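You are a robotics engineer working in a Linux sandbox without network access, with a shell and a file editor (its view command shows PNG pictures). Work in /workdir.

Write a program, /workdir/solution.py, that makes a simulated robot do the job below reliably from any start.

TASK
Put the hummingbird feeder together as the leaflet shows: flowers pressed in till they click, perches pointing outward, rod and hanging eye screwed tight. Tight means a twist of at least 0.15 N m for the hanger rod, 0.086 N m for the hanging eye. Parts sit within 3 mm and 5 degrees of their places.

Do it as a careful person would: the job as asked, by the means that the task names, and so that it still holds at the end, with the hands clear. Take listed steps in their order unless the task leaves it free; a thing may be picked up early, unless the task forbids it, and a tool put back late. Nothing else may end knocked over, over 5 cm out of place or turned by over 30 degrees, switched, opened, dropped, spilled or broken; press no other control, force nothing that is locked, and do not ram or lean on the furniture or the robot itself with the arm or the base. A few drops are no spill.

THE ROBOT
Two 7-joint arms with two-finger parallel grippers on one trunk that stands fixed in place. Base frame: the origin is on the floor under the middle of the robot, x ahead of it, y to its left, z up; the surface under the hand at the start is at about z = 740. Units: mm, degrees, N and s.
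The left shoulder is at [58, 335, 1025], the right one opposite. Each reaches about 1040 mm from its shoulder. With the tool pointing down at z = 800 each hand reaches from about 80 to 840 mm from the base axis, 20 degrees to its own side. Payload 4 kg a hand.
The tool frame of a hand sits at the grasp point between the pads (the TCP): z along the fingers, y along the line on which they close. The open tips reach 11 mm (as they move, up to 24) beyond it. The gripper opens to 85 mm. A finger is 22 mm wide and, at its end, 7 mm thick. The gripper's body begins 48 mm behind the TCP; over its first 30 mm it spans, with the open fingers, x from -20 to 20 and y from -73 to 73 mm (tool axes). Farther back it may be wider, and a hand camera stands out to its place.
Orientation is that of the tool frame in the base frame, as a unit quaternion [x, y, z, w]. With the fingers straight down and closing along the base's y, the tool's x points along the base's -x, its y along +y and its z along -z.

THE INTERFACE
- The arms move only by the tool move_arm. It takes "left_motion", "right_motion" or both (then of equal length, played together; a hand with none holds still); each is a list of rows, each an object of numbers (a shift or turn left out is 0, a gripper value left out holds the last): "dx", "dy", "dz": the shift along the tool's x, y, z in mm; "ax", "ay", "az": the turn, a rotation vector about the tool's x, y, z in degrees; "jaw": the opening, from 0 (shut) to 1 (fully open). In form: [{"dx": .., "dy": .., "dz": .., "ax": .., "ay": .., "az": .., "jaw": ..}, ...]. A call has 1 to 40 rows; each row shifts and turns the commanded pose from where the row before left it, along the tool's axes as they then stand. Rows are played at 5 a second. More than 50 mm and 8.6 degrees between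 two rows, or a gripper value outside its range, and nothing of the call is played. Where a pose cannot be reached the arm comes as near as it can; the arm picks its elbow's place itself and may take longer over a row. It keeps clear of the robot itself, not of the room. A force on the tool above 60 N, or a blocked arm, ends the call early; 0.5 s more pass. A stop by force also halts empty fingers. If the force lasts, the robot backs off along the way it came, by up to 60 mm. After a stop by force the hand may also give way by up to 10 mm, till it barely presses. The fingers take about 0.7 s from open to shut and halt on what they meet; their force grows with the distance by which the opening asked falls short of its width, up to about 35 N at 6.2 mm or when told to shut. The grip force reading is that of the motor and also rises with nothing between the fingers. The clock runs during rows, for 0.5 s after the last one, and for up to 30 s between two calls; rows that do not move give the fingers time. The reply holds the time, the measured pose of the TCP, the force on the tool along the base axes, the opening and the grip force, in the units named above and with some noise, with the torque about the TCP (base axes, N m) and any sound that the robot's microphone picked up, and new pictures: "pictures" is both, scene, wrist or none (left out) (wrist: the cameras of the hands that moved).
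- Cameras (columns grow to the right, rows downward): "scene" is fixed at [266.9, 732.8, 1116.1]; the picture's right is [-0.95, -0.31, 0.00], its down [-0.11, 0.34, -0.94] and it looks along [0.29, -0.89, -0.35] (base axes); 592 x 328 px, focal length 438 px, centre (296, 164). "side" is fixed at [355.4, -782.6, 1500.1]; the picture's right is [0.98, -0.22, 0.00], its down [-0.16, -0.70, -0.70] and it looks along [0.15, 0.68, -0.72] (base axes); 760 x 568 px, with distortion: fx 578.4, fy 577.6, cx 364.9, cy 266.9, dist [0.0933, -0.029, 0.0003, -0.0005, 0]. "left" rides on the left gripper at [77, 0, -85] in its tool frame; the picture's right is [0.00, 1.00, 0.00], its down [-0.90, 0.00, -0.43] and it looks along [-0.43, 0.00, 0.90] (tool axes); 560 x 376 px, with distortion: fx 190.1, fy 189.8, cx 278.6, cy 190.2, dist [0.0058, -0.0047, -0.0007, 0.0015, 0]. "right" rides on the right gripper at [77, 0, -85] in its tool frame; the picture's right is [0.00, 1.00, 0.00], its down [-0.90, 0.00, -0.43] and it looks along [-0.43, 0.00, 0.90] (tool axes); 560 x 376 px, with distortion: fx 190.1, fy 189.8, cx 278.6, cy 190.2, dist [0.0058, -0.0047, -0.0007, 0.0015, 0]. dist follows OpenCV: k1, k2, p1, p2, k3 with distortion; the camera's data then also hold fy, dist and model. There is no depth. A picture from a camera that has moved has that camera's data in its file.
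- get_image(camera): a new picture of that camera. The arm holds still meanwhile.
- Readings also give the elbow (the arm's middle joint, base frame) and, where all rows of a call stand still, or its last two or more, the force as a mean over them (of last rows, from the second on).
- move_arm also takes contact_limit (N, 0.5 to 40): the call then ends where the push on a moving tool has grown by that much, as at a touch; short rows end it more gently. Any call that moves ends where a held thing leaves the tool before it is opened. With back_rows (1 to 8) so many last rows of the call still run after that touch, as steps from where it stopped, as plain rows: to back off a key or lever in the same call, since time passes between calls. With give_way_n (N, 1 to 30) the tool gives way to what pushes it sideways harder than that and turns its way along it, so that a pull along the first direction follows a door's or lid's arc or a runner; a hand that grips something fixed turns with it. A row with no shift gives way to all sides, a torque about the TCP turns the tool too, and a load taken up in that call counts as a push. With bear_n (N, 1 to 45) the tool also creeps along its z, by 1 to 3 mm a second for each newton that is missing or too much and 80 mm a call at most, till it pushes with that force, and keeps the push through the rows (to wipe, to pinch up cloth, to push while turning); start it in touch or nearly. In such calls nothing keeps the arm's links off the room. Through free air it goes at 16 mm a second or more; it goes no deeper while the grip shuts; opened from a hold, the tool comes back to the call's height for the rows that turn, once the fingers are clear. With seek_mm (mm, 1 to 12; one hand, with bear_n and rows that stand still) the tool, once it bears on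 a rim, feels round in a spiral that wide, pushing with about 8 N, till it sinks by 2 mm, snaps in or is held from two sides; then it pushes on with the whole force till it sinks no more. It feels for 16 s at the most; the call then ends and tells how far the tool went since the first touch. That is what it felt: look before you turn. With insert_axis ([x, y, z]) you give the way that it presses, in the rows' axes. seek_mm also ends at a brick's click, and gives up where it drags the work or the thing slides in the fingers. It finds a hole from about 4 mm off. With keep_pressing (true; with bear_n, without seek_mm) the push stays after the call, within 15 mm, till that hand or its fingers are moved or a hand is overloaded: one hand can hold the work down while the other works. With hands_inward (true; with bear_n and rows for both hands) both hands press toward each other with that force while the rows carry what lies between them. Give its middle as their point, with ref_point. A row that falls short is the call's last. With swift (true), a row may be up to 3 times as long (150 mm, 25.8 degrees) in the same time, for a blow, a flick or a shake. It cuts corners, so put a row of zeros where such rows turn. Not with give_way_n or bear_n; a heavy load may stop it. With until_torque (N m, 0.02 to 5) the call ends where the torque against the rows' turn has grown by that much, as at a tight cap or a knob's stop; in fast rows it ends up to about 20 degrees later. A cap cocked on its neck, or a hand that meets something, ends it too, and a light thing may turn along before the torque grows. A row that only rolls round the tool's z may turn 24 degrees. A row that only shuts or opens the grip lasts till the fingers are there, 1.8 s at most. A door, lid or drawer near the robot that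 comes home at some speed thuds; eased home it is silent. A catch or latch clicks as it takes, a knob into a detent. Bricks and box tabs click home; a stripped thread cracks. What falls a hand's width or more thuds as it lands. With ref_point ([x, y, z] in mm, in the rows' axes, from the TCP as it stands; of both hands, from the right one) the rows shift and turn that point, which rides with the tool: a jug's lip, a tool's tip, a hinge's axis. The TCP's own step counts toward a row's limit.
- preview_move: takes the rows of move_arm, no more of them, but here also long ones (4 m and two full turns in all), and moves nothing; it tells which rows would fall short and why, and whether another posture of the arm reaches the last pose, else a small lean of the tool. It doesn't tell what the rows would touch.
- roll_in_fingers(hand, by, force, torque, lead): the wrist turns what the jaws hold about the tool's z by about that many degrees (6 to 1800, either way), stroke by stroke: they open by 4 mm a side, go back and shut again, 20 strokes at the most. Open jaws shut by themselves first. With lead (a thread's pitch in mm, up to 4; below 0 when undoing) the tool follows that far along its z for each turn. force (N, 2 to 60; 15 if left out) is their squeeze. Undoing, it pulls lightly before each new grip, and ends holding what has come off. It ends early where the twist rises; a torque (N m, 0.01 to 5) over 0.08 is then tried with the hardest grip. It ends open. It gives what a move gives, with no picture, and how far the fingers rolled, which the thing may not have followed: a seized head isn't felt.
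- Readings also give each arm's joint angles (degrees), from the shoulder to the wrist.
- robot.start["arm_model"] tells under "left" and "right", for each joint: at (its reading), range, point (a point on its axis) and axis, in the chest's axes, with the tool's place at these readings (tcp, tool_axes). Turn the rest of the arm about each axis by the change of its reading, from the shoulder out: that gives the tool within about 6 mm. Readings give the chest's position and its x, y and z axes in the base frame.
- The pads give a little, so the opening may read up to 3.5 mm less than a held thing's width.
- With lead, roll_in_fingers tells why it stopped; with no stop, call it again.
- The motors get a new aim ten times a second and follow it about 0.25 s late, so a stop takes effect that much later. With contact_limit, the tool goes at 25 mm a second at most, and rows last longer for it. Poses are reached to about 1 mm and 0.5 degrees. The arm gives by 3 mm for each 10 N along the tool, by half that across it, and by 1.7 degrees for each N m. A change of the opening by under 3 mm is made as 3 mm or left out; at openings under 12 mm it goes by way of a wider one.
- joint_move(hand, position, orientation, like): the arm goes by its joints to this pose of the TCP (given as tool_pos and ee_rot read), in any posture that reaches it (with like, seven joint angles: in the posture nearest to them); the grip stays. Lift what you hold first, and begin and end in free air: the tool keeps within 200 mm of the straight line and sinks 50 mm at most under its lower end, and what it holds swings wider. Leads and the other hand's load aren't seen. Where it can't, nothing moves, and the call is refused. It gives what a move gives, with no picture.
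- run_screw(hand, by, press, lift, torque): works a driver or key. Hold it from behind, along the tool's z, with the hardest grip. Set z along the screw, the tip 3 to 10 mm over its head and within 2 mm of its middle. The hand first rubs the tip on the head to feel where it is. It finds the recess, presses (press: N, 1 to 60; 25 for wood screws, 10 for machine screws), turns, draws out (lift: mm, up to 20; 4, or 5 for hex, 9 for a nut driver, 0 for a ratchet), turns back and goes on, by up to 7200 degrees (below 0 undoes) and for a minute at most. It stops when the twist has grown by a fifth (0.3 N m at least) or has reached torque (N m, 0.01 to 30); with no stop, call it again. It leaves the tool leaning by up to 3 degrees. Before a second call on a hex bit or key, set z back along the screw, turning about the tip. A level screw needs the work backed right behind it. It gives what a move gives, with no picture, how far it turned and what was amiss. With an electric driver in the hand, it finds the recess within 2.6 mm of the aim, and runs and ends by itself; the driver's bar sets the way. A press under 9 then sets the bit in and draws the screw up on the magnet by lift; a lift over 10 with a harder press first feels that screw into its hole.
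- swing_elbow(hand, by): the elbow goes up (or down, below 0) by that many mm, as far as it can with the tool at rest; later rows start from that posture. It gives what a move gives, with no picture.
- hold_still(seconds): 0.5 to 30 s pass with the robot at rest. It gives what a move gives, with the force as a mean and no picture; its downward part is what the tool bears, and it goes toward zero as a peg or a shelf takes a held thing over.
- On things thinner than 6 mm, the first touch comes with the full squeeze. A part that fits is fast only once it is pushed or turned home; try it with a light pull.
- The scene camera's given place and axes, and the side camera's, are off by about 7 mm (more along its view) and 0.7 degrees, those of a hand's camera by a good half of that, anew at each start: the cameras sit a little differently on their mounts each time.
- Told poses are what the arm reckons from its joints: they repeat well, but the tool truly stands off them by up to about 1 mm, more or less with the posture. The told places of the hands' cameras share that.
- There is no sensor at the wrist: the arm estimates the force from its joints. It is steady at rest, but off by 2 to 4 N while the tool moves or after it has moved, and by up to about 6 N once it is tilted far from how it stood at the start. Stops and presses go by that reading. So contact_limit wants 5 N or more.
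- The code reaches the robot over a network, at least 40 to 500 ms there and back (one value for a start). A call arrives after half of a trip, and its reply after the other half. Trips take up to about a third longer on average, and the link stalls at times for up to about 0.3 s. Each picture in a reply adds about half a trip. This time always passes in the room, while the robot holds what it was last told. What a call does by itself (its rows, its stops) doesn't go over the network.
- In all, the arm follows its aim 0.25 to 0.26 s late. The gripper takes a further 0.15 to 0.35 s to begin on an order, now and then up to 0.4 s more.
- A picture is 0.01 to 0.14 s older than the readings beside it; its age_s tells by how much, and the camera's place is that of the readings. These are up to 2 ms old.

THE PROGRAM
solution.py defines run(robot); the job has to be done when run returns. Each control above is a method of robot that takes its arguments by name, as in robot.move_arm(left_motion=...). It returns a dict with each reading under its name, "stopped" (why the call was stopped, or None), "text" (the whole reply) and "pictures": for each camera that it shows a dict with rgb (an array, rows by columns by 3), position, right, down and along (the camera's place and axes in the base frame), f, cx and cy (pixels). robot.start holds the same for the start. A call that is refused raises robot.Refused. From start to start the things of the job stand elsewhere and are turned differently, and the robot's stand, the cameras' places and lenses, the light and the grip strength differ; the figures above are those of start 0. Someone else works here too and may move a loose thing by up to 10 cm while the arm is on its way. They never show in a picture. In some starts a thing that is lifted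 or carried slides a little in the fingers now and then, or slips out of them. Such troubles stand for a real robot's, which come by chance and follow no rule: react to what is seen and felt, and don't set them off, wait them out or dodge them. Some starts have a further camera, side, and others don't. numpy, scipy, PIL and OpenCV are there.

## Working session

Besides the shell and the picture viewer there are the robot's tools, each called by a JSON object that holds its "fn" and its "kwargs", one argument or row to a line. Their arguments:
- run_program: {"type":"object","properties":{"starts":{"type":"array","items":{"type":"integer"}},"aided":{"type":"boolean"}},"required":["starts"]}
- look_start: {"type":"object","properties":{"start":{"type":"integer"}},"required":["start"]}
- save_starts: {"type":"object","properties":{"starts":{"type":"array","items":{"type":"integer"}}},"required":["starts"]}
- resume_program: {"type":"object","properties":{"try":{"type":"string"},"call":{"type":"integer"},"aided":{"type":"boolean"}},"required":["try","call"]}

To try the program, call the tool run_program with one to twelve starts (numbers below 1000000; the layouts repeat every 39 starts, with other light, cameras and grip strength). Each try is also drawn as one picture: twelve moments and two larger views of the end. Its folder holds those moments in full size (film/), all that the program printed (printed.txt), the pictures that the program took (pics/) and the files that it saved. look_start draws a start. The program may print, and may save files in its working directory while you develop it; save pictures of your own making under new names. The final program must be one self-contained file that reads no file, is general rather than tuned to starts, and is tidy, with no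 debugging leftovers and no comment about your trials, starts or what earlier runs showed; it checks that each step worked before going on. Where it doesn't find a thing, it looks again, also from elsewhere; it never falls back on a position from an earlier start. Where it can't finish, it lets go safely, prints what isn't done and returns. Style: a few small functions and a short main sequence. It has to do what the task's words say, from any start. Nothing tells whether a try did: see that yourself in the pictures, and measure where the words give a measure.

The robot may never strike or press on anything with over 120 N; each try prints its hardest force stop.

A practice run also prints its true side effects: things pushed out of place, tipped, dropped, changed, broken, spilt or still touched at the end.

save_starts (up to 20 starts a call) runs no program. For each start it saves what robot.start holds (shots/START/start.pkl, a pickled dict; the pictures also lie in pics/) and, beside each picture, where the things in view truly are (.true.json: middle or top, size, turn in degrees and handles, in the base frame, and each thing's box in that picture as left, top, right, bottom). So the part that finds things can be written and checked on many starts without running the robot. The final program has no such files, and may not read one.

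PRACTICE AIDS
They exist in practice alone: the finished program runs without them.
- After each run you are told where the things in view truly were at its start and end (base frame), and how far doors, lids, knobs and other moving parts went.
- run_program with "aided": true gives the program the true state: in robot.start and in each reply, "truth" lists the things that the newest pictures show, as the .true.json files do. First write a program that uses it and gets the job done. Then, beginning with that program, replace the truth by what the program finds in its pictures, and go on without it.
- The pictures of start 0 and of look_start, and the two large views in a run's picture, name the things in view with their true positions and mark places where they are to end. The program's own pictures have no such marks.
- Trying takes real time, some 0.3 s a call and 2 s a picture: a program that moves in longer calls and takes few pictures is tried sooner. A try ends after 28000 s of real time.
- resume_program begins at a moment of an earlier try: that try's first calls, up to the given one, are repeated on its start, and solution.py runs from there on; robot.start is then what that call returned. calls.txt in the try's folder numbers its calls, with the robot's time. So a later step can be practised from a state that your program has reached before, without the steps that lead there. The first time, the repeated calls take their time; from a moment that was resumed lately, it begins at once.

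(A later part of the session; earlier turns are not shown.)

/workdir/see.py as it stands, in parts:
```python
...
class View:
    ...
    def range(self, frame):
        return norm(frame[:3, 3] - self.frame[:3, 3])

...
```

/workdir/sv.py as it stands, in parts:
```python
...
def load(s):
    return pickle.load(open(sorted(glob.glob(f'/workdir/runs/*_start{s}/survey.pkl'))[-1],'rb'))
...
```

```bash
cd /workdir && ls && wc -l see.py act.py build.py && cat build.py
```

```text
P.json
P2.json
P3.json
__pycache__
act.py
build.py
core.py
d17.py
dbg.py
dev.py
dry.py
ds.py
ex1.py
ex2.py
ex3.py
ex4.py
ex5.py
ex6.py
ex7.py
ex8.py
ex9.py
exlib.py
lib0.py
lv.py
lv2.py
m1.py
m2.py
m3.py
mkres.py
mont.py
pics
pv.py
rf.py
rf1.py
rf2.py
rf3.py
runs
rv.py
see.py
shots
sl.py
solution.py
start0
sv.py
t1.py
t10.py
t11.py
t12.py
t13.py
t14.py
t15.py
t16.py
t17.py
t18.py
t19.py
t2.py
t20.py
t21.py
t22.py
t23.py
t24.py
t25.py
t26.py
t27.py
t28.py
t29.py
t3.py
t30.py
t31.py
t4.py
t5.py
t6.py
t7.py
t8.py
t9.py
tab.py
v
x1.py
x2.py
x3.py
x3f.py
x4.py
x5.py
x6.py
xlib.py
  594 see.py
  913 act.py
    8 build.py
 1515 total
import sys,re
final=sys.argv[1:]==['final']
see=open('see.py').read(); act=open('act.py').read()
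act=act.replace('from see import *  #DBG\n','').replace('from dbg import log, truths  #DBG\n','' if final else open('dbg.py').read())
s=see.rstrip()+'\n\n\n'+act.lstrip()
if final: s=''.join(l for l in s.splitlines(True) if '#DBG' not in l)
if sys.argv[1:] and not final: s+='\n\n'+open(sys.argv[1]).read()
open('solution.py','w').write(s); compile(s,'solution.py','exec'); print(len(s.splitlines()),'lines')
```

```bash
cd /workdir && cat > t32.py <<'E'
import pickle,glob,numpy as np
for n in list(range(0,39))+list(range(100,160)):
    try: s=pickle.load(open(f'shots/{n}/start.pkl','rb'))
    except Exception as e: print(n,e); continue
    l=s['left_joint angles']; r=s['right_joint angles']
    odd = l[1]<0 or r[1]<0 or abs(l[0])>70 or abs(r[0])>70
    print(n, np.round(l).astype(int), np.round(r).astype(int), 'ODD' if odd else '')
E
python t32.py
```

```text
0 [-17  31 -51  85  24  76 144] [-29  18 -65  90  16  82 144] 
1 [ 18  23 -22  80   9  78 140] [-44  32 -83  85  32  90 143] 
2 [-31  32 -58  85  28  78 151] [-19  33 -56  85  27  77 140] 
3 [-15  31 -52  82  25  79 142] [-23  29 -57  84  24  80 145] 
4 [  0  33 -37  78  20  75 142] [-36  34 -77  85  33  87 139] 
5 [  8  33 -29  71  16  80 144] [-37  30 -75  81  29  90 145] 
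6 [-39  41 -72  82  39  84 148] [  3  34 -36  74  20  78 141] 
7 [ -9  21 -28  90  10  71 160] [-10  32 -48  81  24  77 142] 
8 [-21  29 -55  86  24  77 145] [-19  32 -56  84  26  78 141] 
9 [ -5  19 -22  86   7  76 162] [ -8  18 -45  83  13  84 143] 
10 [ -9  31 -43  83  21  74 144] [-25  33 -64  85  30  80 139] 
11 [-16  26 -47  78  19  84 150] [-20  33 -56  87  28  75 141] 
12 [ -7  19 -26  80   8  83 162] [  4  18 -32  79  10  86 144] 
13 [  5  19 -30  85  10  79 144] [-28  35 -57  87  30  75 147] 
14 [  4  18 -31  85   9  79 145] [-38  39 -81  91  39  84 134] 
15 [ 11  20 -26  79   9  83 143] [-44  36 -85  89  36  88 138] 
16 [ -6  32 -43  80  22  76 143] [ -3  19 -40  87  12  78 142] 
17 [ -8  25 -34  84  14  75 153] [-24  31 -64  79  28  86 141] 
18 [  8  16 -23  86   7  79 148] [ -4  19 -42  81  12  85 142] 
19 [-20  19 -58  84  16  86 142] [-27  25 -58  81  21  85 150] 
20 [-21  14 -33  84   8  84 168] [ -3  33 -41  78  21  77 142] 
21 [ -1  18 -36  84  10  81 145] [-38  37 -81  89  37  85 136] 
22 [  9  18 -25  80   8  84 146] [-32  33 -70  88  31  80 140] 
23 [  27   25   51   93  -20   72 -152] [ 20  26 -21  81   9  75 139] 
24 [ 21  24 -20  71   8  86 140] [-42  33 -82  86  32  89 142] 
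25 [ -7  29 -42  78  19  80 146] [-11  17 -46  84  12  84 145] 
26 [  3  10 -19  89   3  82 157] [ -3  31 -39  77  19  78 144] 
27 [ -9  27 -38  82  17  77 149] [-34  35 -72  92  34  78 138] 
28 [  9  33 -30  69  16  82 143] [-45  33 -76  87  32  85 149] 
29 [-12  33 -49  84  25  75 141] [-38  34 -79  85  33  88 140] 
30 [ -9  28 -40  83  18  76 148] [-27  32 -68  80  29  86 141] 
31 [  9  16 -24  81   6  84 148] [-14  29 -49  79  21  82 145] 
32 [  8  20 -31  77  10  86 142] [-45  37 -86  91  37  87 137] 
33 [ -7  27 -37  80  16  78 149] [-14  16 -47  86  12  84 146] 
34 [-29  25 -59  85  22  82 150] [  0  21 -40  80  13  84 140] 
35 [-56  35 -96  88  35  95 142] [ 26  26 -14  79   6  75 140] 
36 [ -1  22 -43  81  15  83 138] [-40  39 -70  82  36  84 150] 
37 [ 13  19 -22  77   7  85 145] [-38  39 -81  91  39  84 134] 
38 [ -3  12 -30  89   6  80 152] [-16  30 -49  87  24  73 144] 
100 [-15  26 -45  80  18  82 150] [-28  26 -55  91  22  74 150] 
101 [-52  35 -92  87  35  94 142] [ 26  25 -13  80   6  75 141] 
102 [  2  24 -42  81  16  81 136] [-40  38 -83  91  38  85 135] 
103 [-22  24 -50  82  18  82 152] [-35  33 -76  83  32  88 141] 
104 [  3  14 -27  85   6  83 150] [  0  21 -41  81  14  83 140] 
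105 [ -4  17 -39  83  11  83 144] [-25  32 -61  88  28  77 142] 
106 [ 18  22 -20  73   7  87 142] [-35  34 -61  86  30  78 152] 
107 [ 16  23 -23  80   9  79 141] [-26  31 -59  90  28  74 143] 
108 [ -8  22 -32  80  12  81 156] [-15  15 -47  88  11  82 147] 
109 [-13  32 -51  81  24  79 142] [-20  32 -58  83  27  80 141] 
110 [ -6  32 -42  83  22  73 142] [-28  25 -59  80  21  86 150] 
111 [ -4  31 -38  82  19  74 145] [-10  18 -46  87  13  80 144] 
112 [ -7  31 -40  85  20  72 145] [ -8  18 -44  86  13  81 143] 
113 [-42  26 -71  87  25  84 150] [ 10  23 -31  81  12  79 139] 
114 [ 18  22 -22  72   8  87 141] [-37  37 -80  88  37  85 136] 
115 [-16  38 -63  80  33  82 134] [-35  31 -74  81  29  90 143] 
116 [-27  20 -49  82  15  85 159] [  1  22 -40  85  14  78 138] 
117 [ -3  21 -43  83  14  82 140] [-28  29 -64  83  26  84 145] 
118 [ 13  35 -26  69  15  79 142] [-38  37 -81  88  36  86 137] 
119 [-32  42 -69  77  39  85 146] [ 10  21 -29  79  10  82 141] 
120 [  7  19 -30  79  10  84 143] [-33  34 -72  89  33  81 138] 
121 [ -5  15 -37  87   9  81 148] [-44  37 -86  91  37  87 137] 
122 [ 18  21 -20  77   7  83 143] [-29  17 -64  89  15  84 144] 
123 [-29  31 -60  79  27  85 150] [ -3  30 -39  77  19  79 145] 
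124 [-29  25 -58  83  21  83 150] [-23  32 -58  88  28  76 141] 
125 [ -3  12 -29  89   6  81 154] [ -50   25   -4   85    2   70 -135] 
126 [-28  41 -72  82  39  84 137] [  5  34 -34  76  19  76 142] 
127 [ -9  34 -49  80  26  77 140] [-17  28 -53  78  22  84 146] 
128 [-30  30 -60  93  27  73 144] [-15  29 -51  80  23  81 145] 
129 [-12  31 -47  84  23  75 143] [-25  32 -62  87  29  78 141] 
130 [ -2  33 -41  77  21  78 142] [-48  30 -85  85  30  92 146] 
131 [  6  34 -33  73  18  78 142] [-18  16 -50  89  12  81 147] 
132 [ 14  24 -28  80  11  78 138] [-23  18 -60  88  16  82 143] 
133 [ -4  24 -30  79  12  81 154] [ -8  18 -45  84  12  83 144] 
134 [ -5  31 -40  80  20  76 144] [-20  30 -53  86  24  76 144] 
135 [  7  18 -30  79   9  85 144] [ -7  18 -45  81  13  85 142] 
136 [ -9  19 -29  80   9  83 160] [-10  32 -46  84  23  74 142] 
137 [-43  40 -74  83  38  85 150] [  4  22 -36  80  13  82 139] 
138 [ -2  29 -36  77  17  79 146] [-22  34 -59  87  29  76 140] 
139 [ -1  15 -33  87   8  80 148] [-12  33 -52  80  26  79 140] 
140 [  34   24   66   87  -22   83 -148] [ -2  31 -39  77  20  78 144] 
141 [ 18  22 -22  74   8  86 141] [-48  32 -86  86  32  91 144] 
142 [-30  19 -68  88  17  85 142] [-10  33 -47  83  24  75 141] 
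143 [-21  27 -48  92  21  70 150] [  4  18 -32  80   9  85 144] 
144 [  1  30 -33  78  17  77 146] [-18  16 -51  88  12  82 146] 
145 [ 16  21 -23  76   8  85 142] [  31   32   55   85  -27   77 -154] 
146 [ -5  32 -41  81  21  74 143] [-24  32 -59  89  29  75 141] 
147 [ -4  18 -21  81   6  82 164] [-13  32 -51  82  25  78 141] 
148 [ -4  15 -37  85   9  83 148] [-27  27 -55  91  22  74 149] 
149 [ -3  32 -42  76  21  80 143] [-44  38 -86  92  38  86 136] 
150 [  0  30 -33  80  16  74 146] [-12  31 -51  76  24  84 143] 
151 [-27  37 -72  85  35  83 135] [-10  31 -47  80  22  79 143] 
152 [  36   29   72   89  -27   82 -143] [ 19  21 -18  74   7  86 143] 
153 [ 21  23 -18  73   7  86 142] [-39  34 -80  86  34  88 140] 
154 [-14  28 -47  79  20  81 147] [-36  36 -74  93  35  78 138] 
155 [ -9  27 -38  85  17  74 149] [-23  32 -58  88  28  75 142] 
156 [-19  28 -46  78  20  82 154] [-35  20 -74  88  19  86 140] 
157 [ 13  36 -29  63  16  85 141] [  34   31   58   88  -27   75 -153] 
158 [-22  32 -62  80  28  84 141] [-15  31 -52  80  24  80 143] 
159 [ -6  15 -36  89   9  79 149] [-14  17 -49  87  13  82 145] 
```

```bash
cd /workdir && sed -n 1,470p act.py
```

```text
from see import *  #DBG
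from dbg import log, truths  #DBG

# ---------------------------------------------------------------- room to move

def filled(pieces, spacing):
    """Points that fill convex pieces."""
    points = [np.concatenate(pieces)]
    for piece in pieces:
        corners = piece[::len(piece) // 32 + 1]
        share = np.linspace(0, 1, int(np.ptp(piece, axis=0).max() / spacing) + 2)[:, None, None, None]
        points.append((corners[:, None] * share + corners * (1 - share)).reshape(-1, 3))
    points = np.concatenate(points)
    return points[np.unique(points // spacing, axis=0, return_index=True)[1]]


@lru_cache(None)
def hand_shape(*gaps):
    """Points of the finger ends and of the rest of the hand, at these openings."""
    pieces = [gripper_pieces(gap) for gap in gaps]
    ends = [piece for each in pieces for piece in (each[0], each[4])]
    rest = [piece for each in pieces for piece in each[1:4] + each[5:-1]]
    rest += [lathe((46, -85), (46, -360), sides=12), box((30, 102), (-24, 24), (-125, -72)),
             box((0, 90), (-48, 48), (-215, -140))]
    return np.r_[np.concatenate(ends), filled(ends, 4)], filled(rest, 11)


class Terrain:
    """Height maps of things on the table, in which they are grown by 0, 2, 6, 12 and 24 mm."""

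    def __init__(self, things):
        heights, self.maps = np.full((900, 650), TABLE, np.float32), []
        for piece in sorted((piece for thing in things for piece in thing.pieces), key=lambda piece: piece[:, 2].max()):
            cv2.fillConvexPoly(heights, cv2.convexHull(self.cells(piece)), piece[:, 2].max())
        for size in (1, 3, 5, 7, 13):
            heights = cv2.dilate(heights, cv2.getStructuringElement(cv2.MORPH_ELLIPSE, (size, size)))
            self.maps.append(heights)

    @staticmethod
    def cells(points):
        return np.int32(np.clip(points[:, :2] / 2 + (0.5, 450.5), 0, (649, 899)))

    def depths(self, points):
        """How far points reach down into each map."""
        u, v = self.cells(points).T
        return np.array([(heights[v, u] - points[:, 2]).max() for heights in self.maps])

    def crowding(self, tool, hold):
        """A cost for how close the hand comes to things; infinite if it would touch them."""
        ends, rest = (self.depths(apply(tool, points)) for points in hand_shape(hold.width, hold.gap))
        hits = (ends > -0.8) | (rest[[2, 2, 3, 4, 4]] > -5)
        return np.inf if hits[0] else hits[1:] @ (30, 4, 2, 1)

    def cheapest(self, tools, costs, hold, limit):
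        """The least cost under a limit among tool poses once crowding is added, and its index."""
        lowest = (tools[:, 2, :3] @ hand_shape(hold.width, hold.gap)[0].T).min(1) + tools[:, 2, 3]
        costs, index = np.where(lowest < TABLE + 0.8, np.inf, costs), None
        for k in np.argsort(costs):
            if costs[k] >= limit:
                break
            cost = costs[k] + self.crowding(tools[k], hold)
            if cost < limit:
                limit, index = cost, k
        return limit, index


def open_ground(things, places):
    """How far each place is from the nearest thing."""
    points = np.concatenate([apply(thing.frame, filled(thing.part.pieces, 10)) for thing in things])
    return KDTree(points[:, :2]).query(places[:, :2])[0]


# ---------------------------------------------------------------- the hands

DOWN = np.diag([-1.0, 1.0, -1.0])
ROW = ('dx', 'dy', 'dz', 'ax', 'ay', 'az')
WRIST, FOREARM, UPPER_ARM = 309.5, 314.0, 421.0
EASY_POSTURE = [0, 30, -30, 85, 20, 80, 0]


def lean(tools):
    return np.degrees(np.arccos(np.clip(-tools[..., 2, 2], -1, 1)))


class Hand:
    """One arm. `aim` is its commanded pose, `tool` the measured one, `goal` where it was last sent,
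    `load` what it holds, and `shunned` the goals at which something went wrong."""

    def __init__(self, robot, name):
        self.robot, self.name, self.side = robot, name, 1 if name == 'left' else -1
        self.shoulder = np.add(robot.start['chest position'], robot.start['arm_model'][name]['point'][1])
        self.mount, self.load, self.heard, self.shunned = np.eye(4), None, '', []
        self.read(robot.start)
        self.aim, self.goal, self.first_view = self.tool, self.tool, self.view()

    def read(self, reply):
        self.reply, self.gap, self.joints = reply, reply[self.name + '_finger_gap'], reply[self.name + '_joint angles']
        self.tool = pose(reply[self.name + '_tool_pos'], Rotation.from_quat(reply[self.name + '_ee_rot']).as_matrix())
        self.heard += str(reply.get('heard', ''))

    def command(self, control, **arguments):
        try:
            self.read(control(**arguments))
        except self.robot.Refused as refusal:
            raise Trouble(refusal) from refusal

    def view(self):
        return View(self.reply['pictures'][self.name], self.mount, self.gap)

    def arm(self, tools):
        """The line from the shoulder to the wrist."""
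        return tools[..., :3, 3] - WRIST * tools[..., :3, 2] - self.shoulder

    def roll(self, tools):
        """How far the tool is turned from having its camera toward the shoulder, the way the wrist can."""
        x, z = tools[..., :3, 0], tools[..., :3, 2]
        facing = heading(z * x[..., 2:] / (z[..., 2:] - 1.000001) - x)
        return (self.side * (facing - heading(self.arm(tools))) + 10) % 360 - 10

    def stance(self, place, roll, slant=(0, 0)):
        """The tool pose at a place with this roll, leaning by the rotation vector `slant`."""
        frame = twist(np.r_[place, slant, 0])
        return frame @ pose(axes=rot('z', heading(self.arm(frame @ pose(axes=DOWN))) + self.side * roll) @ DOWN)

    def strain(self, tools):
        """A cost for how awkward tool poses are; infinite where they are out of reach."""
        arm = self.arm(tools)
        span, wrist = norm(arm, axis=-1), arm + self.shoulder
        pitch = np.arcsin(arm[..., 2] / span) - np.arccos(np.clip(
            (span ** 2 + FOREARM ** 2 - UPPER_ARM ** 2) / (2 * FOREARM * span), -1, 1))
        ahead = (arm[..., :2] * tools[..., :2, 2]).sum(-1) / norm(arm[..., :2], axis=-1)
        bend = np.degrees(np.arccos(np.clip(np.cos(pitch) * ahead + np.sin(pitch) * tools[..., 2, 2], -1, 1)))
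        skew = np.degrees(abs(tools[..., 2, 1]))
        slack = np.min([(720 - span) / 40, (span - 290) / 60, (105 - bend) / 15, (bend - 12) / 20,
                        (168 - 0.7 * lean(tools) - abs(self.roll(tools) - 180)) / 25, (64 - lean(tools)) / 5,
                        (wrist[..., 0] - 200) / 50, (wrist[..., 1] * self.side + 300) / 50, 20 - skew], axis=0)
        failures = sum((norm(off[..., :3, 3], axis=-1) < 80) & (abs(off[..., :3, :3]).max((-2, -1)) < 0.4)
                       for off in (tools - failed for failed in self.shunned))
        cost = 2 * np.maximum(1 - slack, 0) + 0.06 * lean(tools) + 0.15 * skew + 7 * failures
        return np.where(slack < 0, np.inf, cost)

    def within_reach(self, tool):
        """The pose, moved level toward or away from the shoulder as far as the arm needs."""
        arm = self.arm(tool)
        level = np.clip(norm(arm[:2]), *np.sqrt(np.maximum(np.square([285, 724]) - arm[2] ** 2, 200 ** 2)))
        return shifted(tool, arm * (1, 1, 0) * (level / norm(arm[:2]) - 1))

    def between(self, start, goal, step=44, turn=7.6):
        """The poses of the rows that lead from one pose to another."""
        ends = [np.r_[tool[:3, 3], self.roll(tool), np.cross(-UP, tool[:3, 2])[:2]
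                      * lean(tool) / max(norm(tool[:2, 2]), 1e-9)] for tool in (start, goal)]
        count = int(max(norm(goal[:3, 3] - start[:3, 3]) / step, abs(ends[1][3] - ends[0][3]) / turn)) + 1
        while True:
            way = [self.within_reach(self.stance(s[:3], s[3], s[4:])) for s in np.linspace(*ends, count + 1)[1:]]
            steps = np.array([untwist(inverse(a) @ b) for a, b in zip([start] + way, way)])
            if count > 99 or np.all(norm(steps.reshape(-1, 2, 3), axis=2) / (step, turn) < 1.1):
                return way
            count += 1

    def play(self, rows, look=False, **options):
        """Run rows; tells whether a touch ended them."""
        for k in range(0, len(rows), 40):
            if look and k + 40 >= len(rows):
                options['pictures'] = 'wrist'
            self.command(self.robot.move_arm, **{self.name + '_motion': rows[k:k + 40]}, **options)
            for row in rows[k:k + 40]:
                self.aim = self.aim @ twist([row.get(key, 0) for key in ROW])
            error, stopped = untwist(inverse(self.aim) @ self.tool), self.reply['stopped']
            log(self, 'play', len(rows), options, error)  #DBG
            if 'bear_n' in options and not stopped:
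                self.aim = self.tool @ pose((0, 0, 0.3 * max(self.reply[self.name + '_force'][2], 0)))
            elif stopped or norm(error) > 2:
                self.aim = self.tool
            else:
                self.aim = self.aim @ twist(0.3 * error)
            if stopped and 'left the tool' in stopped:
                self.load, self.goal = None, pose()
                raise Trouble('a part slipped out of the fingers')
            if stopped and 'contact_limit' in options:
                return True
            if stopped or 'out of reach' in self.reply['text'] and not look:
                raise Trouble(stopped or 'a pose was out of reach')
        return False

    def go(self, *goals, gap=None, **options):
        """Move through poses, pausing at each; an empty hand moves faster."""
        options.setdefault('swift', not self.load and 'contact_limit' not in options)
        way, self.goal = [self.aim], goals[-1]
        for goal in goals:
            if norm(untwist(inverse(way[-1]) @ goal)) > 0.3:
                way += self.between(way[-1], goal, *(70, 16) * options['swift'])
                way += way[-1:]
        rows = [dict(zip(ROW, untwist(inverse(a) @ b).tolist())) for a, b in zip(way, way[1:])] + [{}]
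        if gap is not None:
            rows[0]['jaw'] = gap / 85
        return self.play(rows, **options)

    def settle(self):
        """Undo awkward postures: a wrist at the end of its roll, a shoulder or wrist bent backward, a low elbow."""
        log(self, 'joints', self.joints, self.reply[self.name + '_elbow'])  #DBG
        if abs(self.joints[6]) > 170:  # at the end of its roll the arm cannot even rise
            self.play([{'az': -self.side * self.joints[6] / 12}], look=True)
        if lean(self.aim) < 10 and (self.joints[1] < -12 or self.joints[5] < 0):
            self.go(at_least(self.aim, 1070))
            tool = self.stance(self.aim[:3, 3], 180)
            with suppress(Trouble):
                self.command(self.robot.joint_move, hand=self.name, position=tool[:3, 3].tolist(), like=EASY_POSTURE,
                             orientation=Rotation.from_matrix(tool[:3, :3]).as_quat().tolist())
            self.aim = self.tool
            log(self, 'unflipped', self.joints, self.reply['text'][:300])  #DBG
        axis, elbow = self.arm(self.tool) / norm(self.arm(self.tool)), self.reply[self.name + '_elbow'] - self.shoulder
        elbow -= axis * (elbow @ axis)
        sag = norm(elbow) * norm(axis[:2]) - elbow[2]
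        if lean(self.aim) < 10 and sag > 130 and self.aim[2, 3] > 880:
            self.command(self.robot.swing_elbow, hand=self.name, by=sag - 40)
            log(self, 'swung', sag, self.joints)  #DBG

    def lower(self, goal):
        """Move gently until a touch; tells how far above the goal the tool stays."""
        self.go(goal, contact_limit=6)
        return self.tool[2, 3] - goal[2, 3]

    def jaws(self, gap):
        self.play([{'jaw': gap / 85}])

    def lift_off(self, force, gap):
        """Take a push away, open the fingers and rise clear, however far the arm had given."""
        self.play([{'dz': -0.3 * force}, {}])
        self.jaws(gap)
        self.go(raised(self.aim, 6 + force / 2))


# ---------------------------------------------------------------- planning

# The openings on a part and clear of it, the point gripped, its pose in the tool frame, and a cost for insecurity.
Hold = namedtuple('Hold', 'width gap point frame cost')
# A pose for a part, with the cost of going on from there. `lean` limits the tool's lean, and `roll` is
# the wrist's roll from the middle of its range with which a part that is screwed on has to arrive.
Goal = namedtuple('Goal', 'frame cost seat lean roll', defaults=(0, None, 64, np.nan))
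Plan = namedtuple('Plan', 'cost hand thing hold start goal')


@lru_cache(None)
def holds(part):
    """The ways to hold a part in which the hand touches it only where it is meant to."""
    body, found = filled(part.pieces, 2 + part.radius // 20), []
    for grip in part.grips:
        tip, point = tip_reach(grip.width), np.array([grip.ahead, 0, grip.height])
        for yaw, tilt, depth, side in product(grip.yaws, grip.leans, grip.depths, (0, -4, 4, -7, 7)):
            axes = rot('z', yaw) @ rot('y', tilt) @ DOWN
            frame = inverse(pose(point - axes @ (side, 0, tip - depth), axes))
            x, y, z = apply(frame, body).T
            beside = abs(y) - grip.width / 2
            fingers = (abs(x) < 12) & (z < tip + 1) & (beside > 0.7) & ((beside < 22) | (z < tip - 34))
            if (tilt or not side) and not np.any(fingers | (abs(x) < 22) & (z < -46)):
                cost = 0.08 * side ** 2 + 0.5 * (grip.depths[0] - depth) + grip.ahead
                found.append(Hold(grip.width, grip.width + part.play, point, frame, cost))
    return found


def plan(hand, thing, terrain, goals):
    """The cheapest way for a hand to take a thing to one of the goals."""
    options, now = holds(thing.part), hand.roll(hand.aim)
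    rolls_along = thing.part is EYE and not upright(thing.frame)  # closing fingers take its ring at any spin
    starts = thing.frame @ (SPINS if rolls_along else thing.part.spins)
    grasps = inverse([hold.frame for hold in options])[:, None]
    picks = starts @ grasps
    taking = (hand.strain(picks) + 0.004 * abs(hand.roll(picks) - now) + norm(thing.middle - hand.aim[:3, 3]) / 200
              + [[hold.cost] for hold in options])
    usable = np.flatnonzero(taking.min(1) < np.inf)
    frames, costs, _, leans, rolls = zip(*goals)
    puts = np.array(frames) @ grasps[usable]
    roll = hand.roll(puts)
    putting = (np.where(lean(puts) > leans, np.inf, hand.strain(puts)) + costs
               + np.where(np.isnan(rolls), 0.003 * abs(roll - now), 0.2 * abs((roll - 180) * hand.side - rolls)))
    least, chosen = taking[usable].min(1) + putting.min(1), Plan(np.inf, hand, thing, None, None, None)
    for k, (narrower, risk) in product(np.argsort(least), ((0, 0), (6, 18))):
        if least[k] >= chosen.cost:
            break
        hold = options[usable[k]]._replace(gap=options[usable[k]].gap - narrower)
        take, i = terrain.cheapest(picks[usable[k]], taking[usable[k]] + risk, hold, chosen.cost - putting[k].min())
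        put, j = terrain.cheapest(puts[k], putting[k], hold, chosen.cost - take if i is not None else 0)
        if j is not None:
            chosen = Plan(take + put, hand, thing, hold, starts[i], goals[j])
    return chosen


# ---------------------------------------------------------------- the bench

# A step of the leaflet. Seats are poses on the cover. Coming down, the part meets the feeder `entry`
# above its seat and comes to rest `proud` above it.
Step = namedtuple('Step', 'part seats entry proud finish lean roll', defaults=(36, np.nan))
Load = namedtuple('Load', 'part frame origin')
UNDER_COVER = pose((0, 0, -29))


class Bench:
    """What stands on the table, and the moves that keep clear of it."""

    def __init__(self, robot):
        self.hands = [Hand(robot, 'left'), Hand(robot, 'right')]
        self.hand = self.hands[1]
        self.fixed, self.loose, self.mounted = [], [], []
        self.feeder, self.edge, self.searches = pose(), 0, 0

    def built(self):
        return [Thing(part, self.feeder @ seat) for part, seat in self.mounted]

    def known(self):
        return self.fixed + self.built()

    def found(self, part):
        """The loose things that look like a part, the likeliest first."""
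        return ranked(thing for thing in self.loose if thing.part is part)

    def things(self, without=None):
        return self.known() + [thing for thing in self.loose if thing is not without]

    def taken(self, part):
        """The seats that hold a part of this kind."""
        return [seat for other, seat in self.mounted if other is part]

    def use(self, hand):
        if hand is not self.hand:
            self.park()
        self.hand = hand

    def park(self):
        self.travel(self.hand.stance((380, 480 * self.hand.side, 990), 110))
        self.hand.settle()

    def headroom(self, tools, gap=None):
        """For each of these poses, the height at which the hand and its load pass all things."""
        hand, terrain = self.hand, Terrain(self.things())
        body = np.concatenate(hand_shape(round(hand.gap), round(gap or hand.gap)))
        if hand.load:
            body = np.r_[body, apply(hand.load.frame, filled(hand.load.part.pieces, 8))]
        return np.array([tool[2, 3] + terrain.depths(apply(tool, body))[-1] + 18 for tool in tools])

    def travel(self, goal, **options):
        """Go up as far as needed, across, and down to the goal."""
        hand = self.hand
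        hand.settle()
        way, corners = [hand.aim] + hand.between(hand.aim, goal, 20, 7), [hand.aim]
        heights = np.maximum.accumulate(self.headroom(way, options.get('gap')))
        low = np.maximum(heights + 15, hand.aim[2, 3])
        k = np.argmax((heights[-1] - low - 20).clip(0) * np.arange(len(way)))
        if k and hand.load and hand.load.part in (FLOWER, WASHER, EYE):  # what can roll away is kept low at first
            corners = [raised(tool, low[k] - tool[2, 3]) for tool in (way[0], way[k])]
        hand.go(*corners, at_least(corners[-1], heights[-1]), at_least(goal, heights[-1]), goal, **options)

    def look(self, tool, **options):
        """A view from the nearest free pose above this one."""
        tool = self.hand.within_reach(tool)
        self.travel(at_least(tool, *self.headroom([tool], options.get('gap'))), look=True, **options)
        return self.hand.view()

    def viewpoint(self, thing, axes):
        """The tool pose with these axes from which the camera sees a thing clear of the fingers."""
        radius = thing.part.radius
        return pose(thing.middle - axes @ (35 + 0.3 * radius, 0, 50 + radius + thing.part.middle[2]), axes)

    def sweep(self, inner=520, outer=690, roll=15):
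        """Views of the whole table from both hands."""
        views = {}
        for hand in self.hands:
            self.use(hand)
            stances = [hand.stance((inner, 120 * hand.side, 920), roll + 95 * k) for k in range(4)]
            stances += [hand.stance((outer, 400 * hand.side, 930), 200, (0, -10)),
                        hand.stance((380, 480 * hand.side, 990), 110)]
            views[hand] = [self.look(stance, gap=85) for stance in stances]
        return views

    def survey(self):
        """Calibrate the cameras and find everything on the table."""
        for hand in self.hands:  # the wrists may start anywhere in their range
            hand.play([{'az': -hand.side * hand.joints[6] / 8}] * 3)
        views = {hand: views + [hand.first_view] for hand, views in self.sweep().items()}
        every = sum(views.values(), [])
        self.fixed = [Thing(LEAFLET, find_leaflet(every))]
        for hand in self.hands:
            hand.mount = calibrate(views[hand], self.fixed)
            log(hand, 'mount', untwist(hand.mount))  #DBG
        self.fixed, self.edge = [Thing(LEAFLET, find_leaflet(every))], find_edge(every)
        self.fixed += ranked(gather(every, (RACK,), self.fixed))[:1]
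        self.loose = []
        self.notice(every)

    def notice(self, views, sought=None):
        """Bring the loose things up to date where these views show them well."""
        shown = [thing for thing in self.loose if thing is sought or any(
            view.past(self.known(), thing.middle).shows(thing.part, thing.frame) > 0.8
            for view in views if view.range(thing.frame) < 330)]
        self.loose = [thing for thing in self.loose if thing not in shown]
        parts = [part for part in LOOSE if len(self.taken(part)) < (4 if part in (FLOWER, PERCH) else 1)]
        self.loose += gather(views, parts, self.things(), shown)
        log(self.hand, 'notice', [thing for thing in self.loose if thing not in shown], self.fixed)  #DBG

    def base(self):
        """The part that shows where the feeder stands, and its seat."""
        return self.mounted[min(1, len(self.mounted) - 1)]

    def refit(self, view):
        """Measure where the feeder stands, by its cover and flowers or else its bowl; tells how far it has moved."""
        load, feeder = self.hand.load, self.feeder
        if load:
            view = view.without(load.part.pieces, self.hand.tool @ load.frame)
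        for spans in ((12, 8, 5), (6, 4, 3), (2, 1.5)):
            sightings, seats, behind = [], [], view
            for part, seat in self.mounted[:0:-1] or self.mounted:
                if part in (BOWL, COVER, FLOWER):
                    sightings.append((behind, part))
                    seats.append(seat)
                behind = behind.without(part.pieces, feeder @ seat)
            spread = (8, 8, 0, 0, 0, 5 * (len(self.mounted) > 1))
            x, support = fit(sightings, lambda x, k: feeder @ twist(x) @ seats[k], spread, spans)
            feeder = feeder @ twist(x)
        log(self.hand, 'refit', untwist(inverse(self.feeder) @ feeder), support[-1], feeder[:2, 3], heading(feeder[:3, 0]), truths(self.hand))  #DBG
        if support[-1] < 0.65:
            if view.shows(sightings[-1][1], self.feeder @ seats[-1]) < 0.15:  # the hand hides it
                return 0
            raise Trouble('the feeder is not where it stood')
        moved, self.feeder = apart(feeder, self.feeder), feeder
        return moved

    def sits(self, thing, seat):
        """Whether a thing is on a seat, if not yet home."""
        off = inverse(self.feeder @ seat) @ thing.frame
        return norm(off[:2, 3]) < 3.5 and abs(off[2, 3]) < 7 and upright(off) and (
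            thing.part is not PERCH or abs(heading(off[:3, 0])) < 8)

    def overhangs(self, thing):
        """Whether the cover hides too much of a thing to tell how it lies."""
        x, y, z = apply(inverse(self.feeder), thing.middle)
        return len(self.mounted) > 1 and z < 0 and np.hypot(x, y) < 95

    def spin(self, view):
        """By how much the tabs have turned since the feeder was measured, within a quarter turn."""
        tabs = np.concatenate(fourfold(box((84, 90, 95), (-6, 0, 6), [11])))
        hit = 2 * np.int32(view.mask('red') | view.mask('green')) - 1
        return max(range(-45, 45), key=lambda yaw: view.sample(hit, apply(self.feeder, tabs @ rot('z', yaw).T)).sum())

    def find_feeder(self, views):
        """Find the feeder in views from afar, in case it has been moved."""
        part, seat = self.base()
        rivals = [Thing(part, self.feeder @ seat)]
        views = [view.without(LEAFLET.pieces, self.fixed[0].frame) for view in views]
        for view in views:
            labels = view.patches(part.colour)
            for label in np.flatnonzero(np.bincount(labels.ravel())[1:] > 800) + 1:
                rivals += guesses(view, part, np.argwhere(labels == label)[:, ::-1], rivals[0].frame[2, 3])
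        found = best(confirm(views, rival) for rival in rivals if on_table(rival.middle))
        log(self.hand, 'find feeder', found, rivals[0])  #DBG
        if found.score > 0.35:
            frame = max(found.frame @ part.spins, key=lambda frame: frame[:3, 0] @ self.feeder[:3, 0])
            self.feeder = pose((*frame[:2, 3], self.feeder[2, 3]), frame[:3, :3])

    def look_around(self, *places):
        """Look over places from above and take in what has changed."""
        hand = self.hand
        roll = np.clip(hand.roll(hand.aim), 75, 285)
        views = [self.look(hand.stance((*place[:2], 940), roll + turn) @ pose((-50, 0, 0)), gap=85)
                 for place in places for turn in (-50, 50)]
        if self.mounted:
            self.find_feeder(views)
        self.notice(views)

    def search(self):
        """Look over the whole table again, from other places than before."""
        self.searches += 1
```

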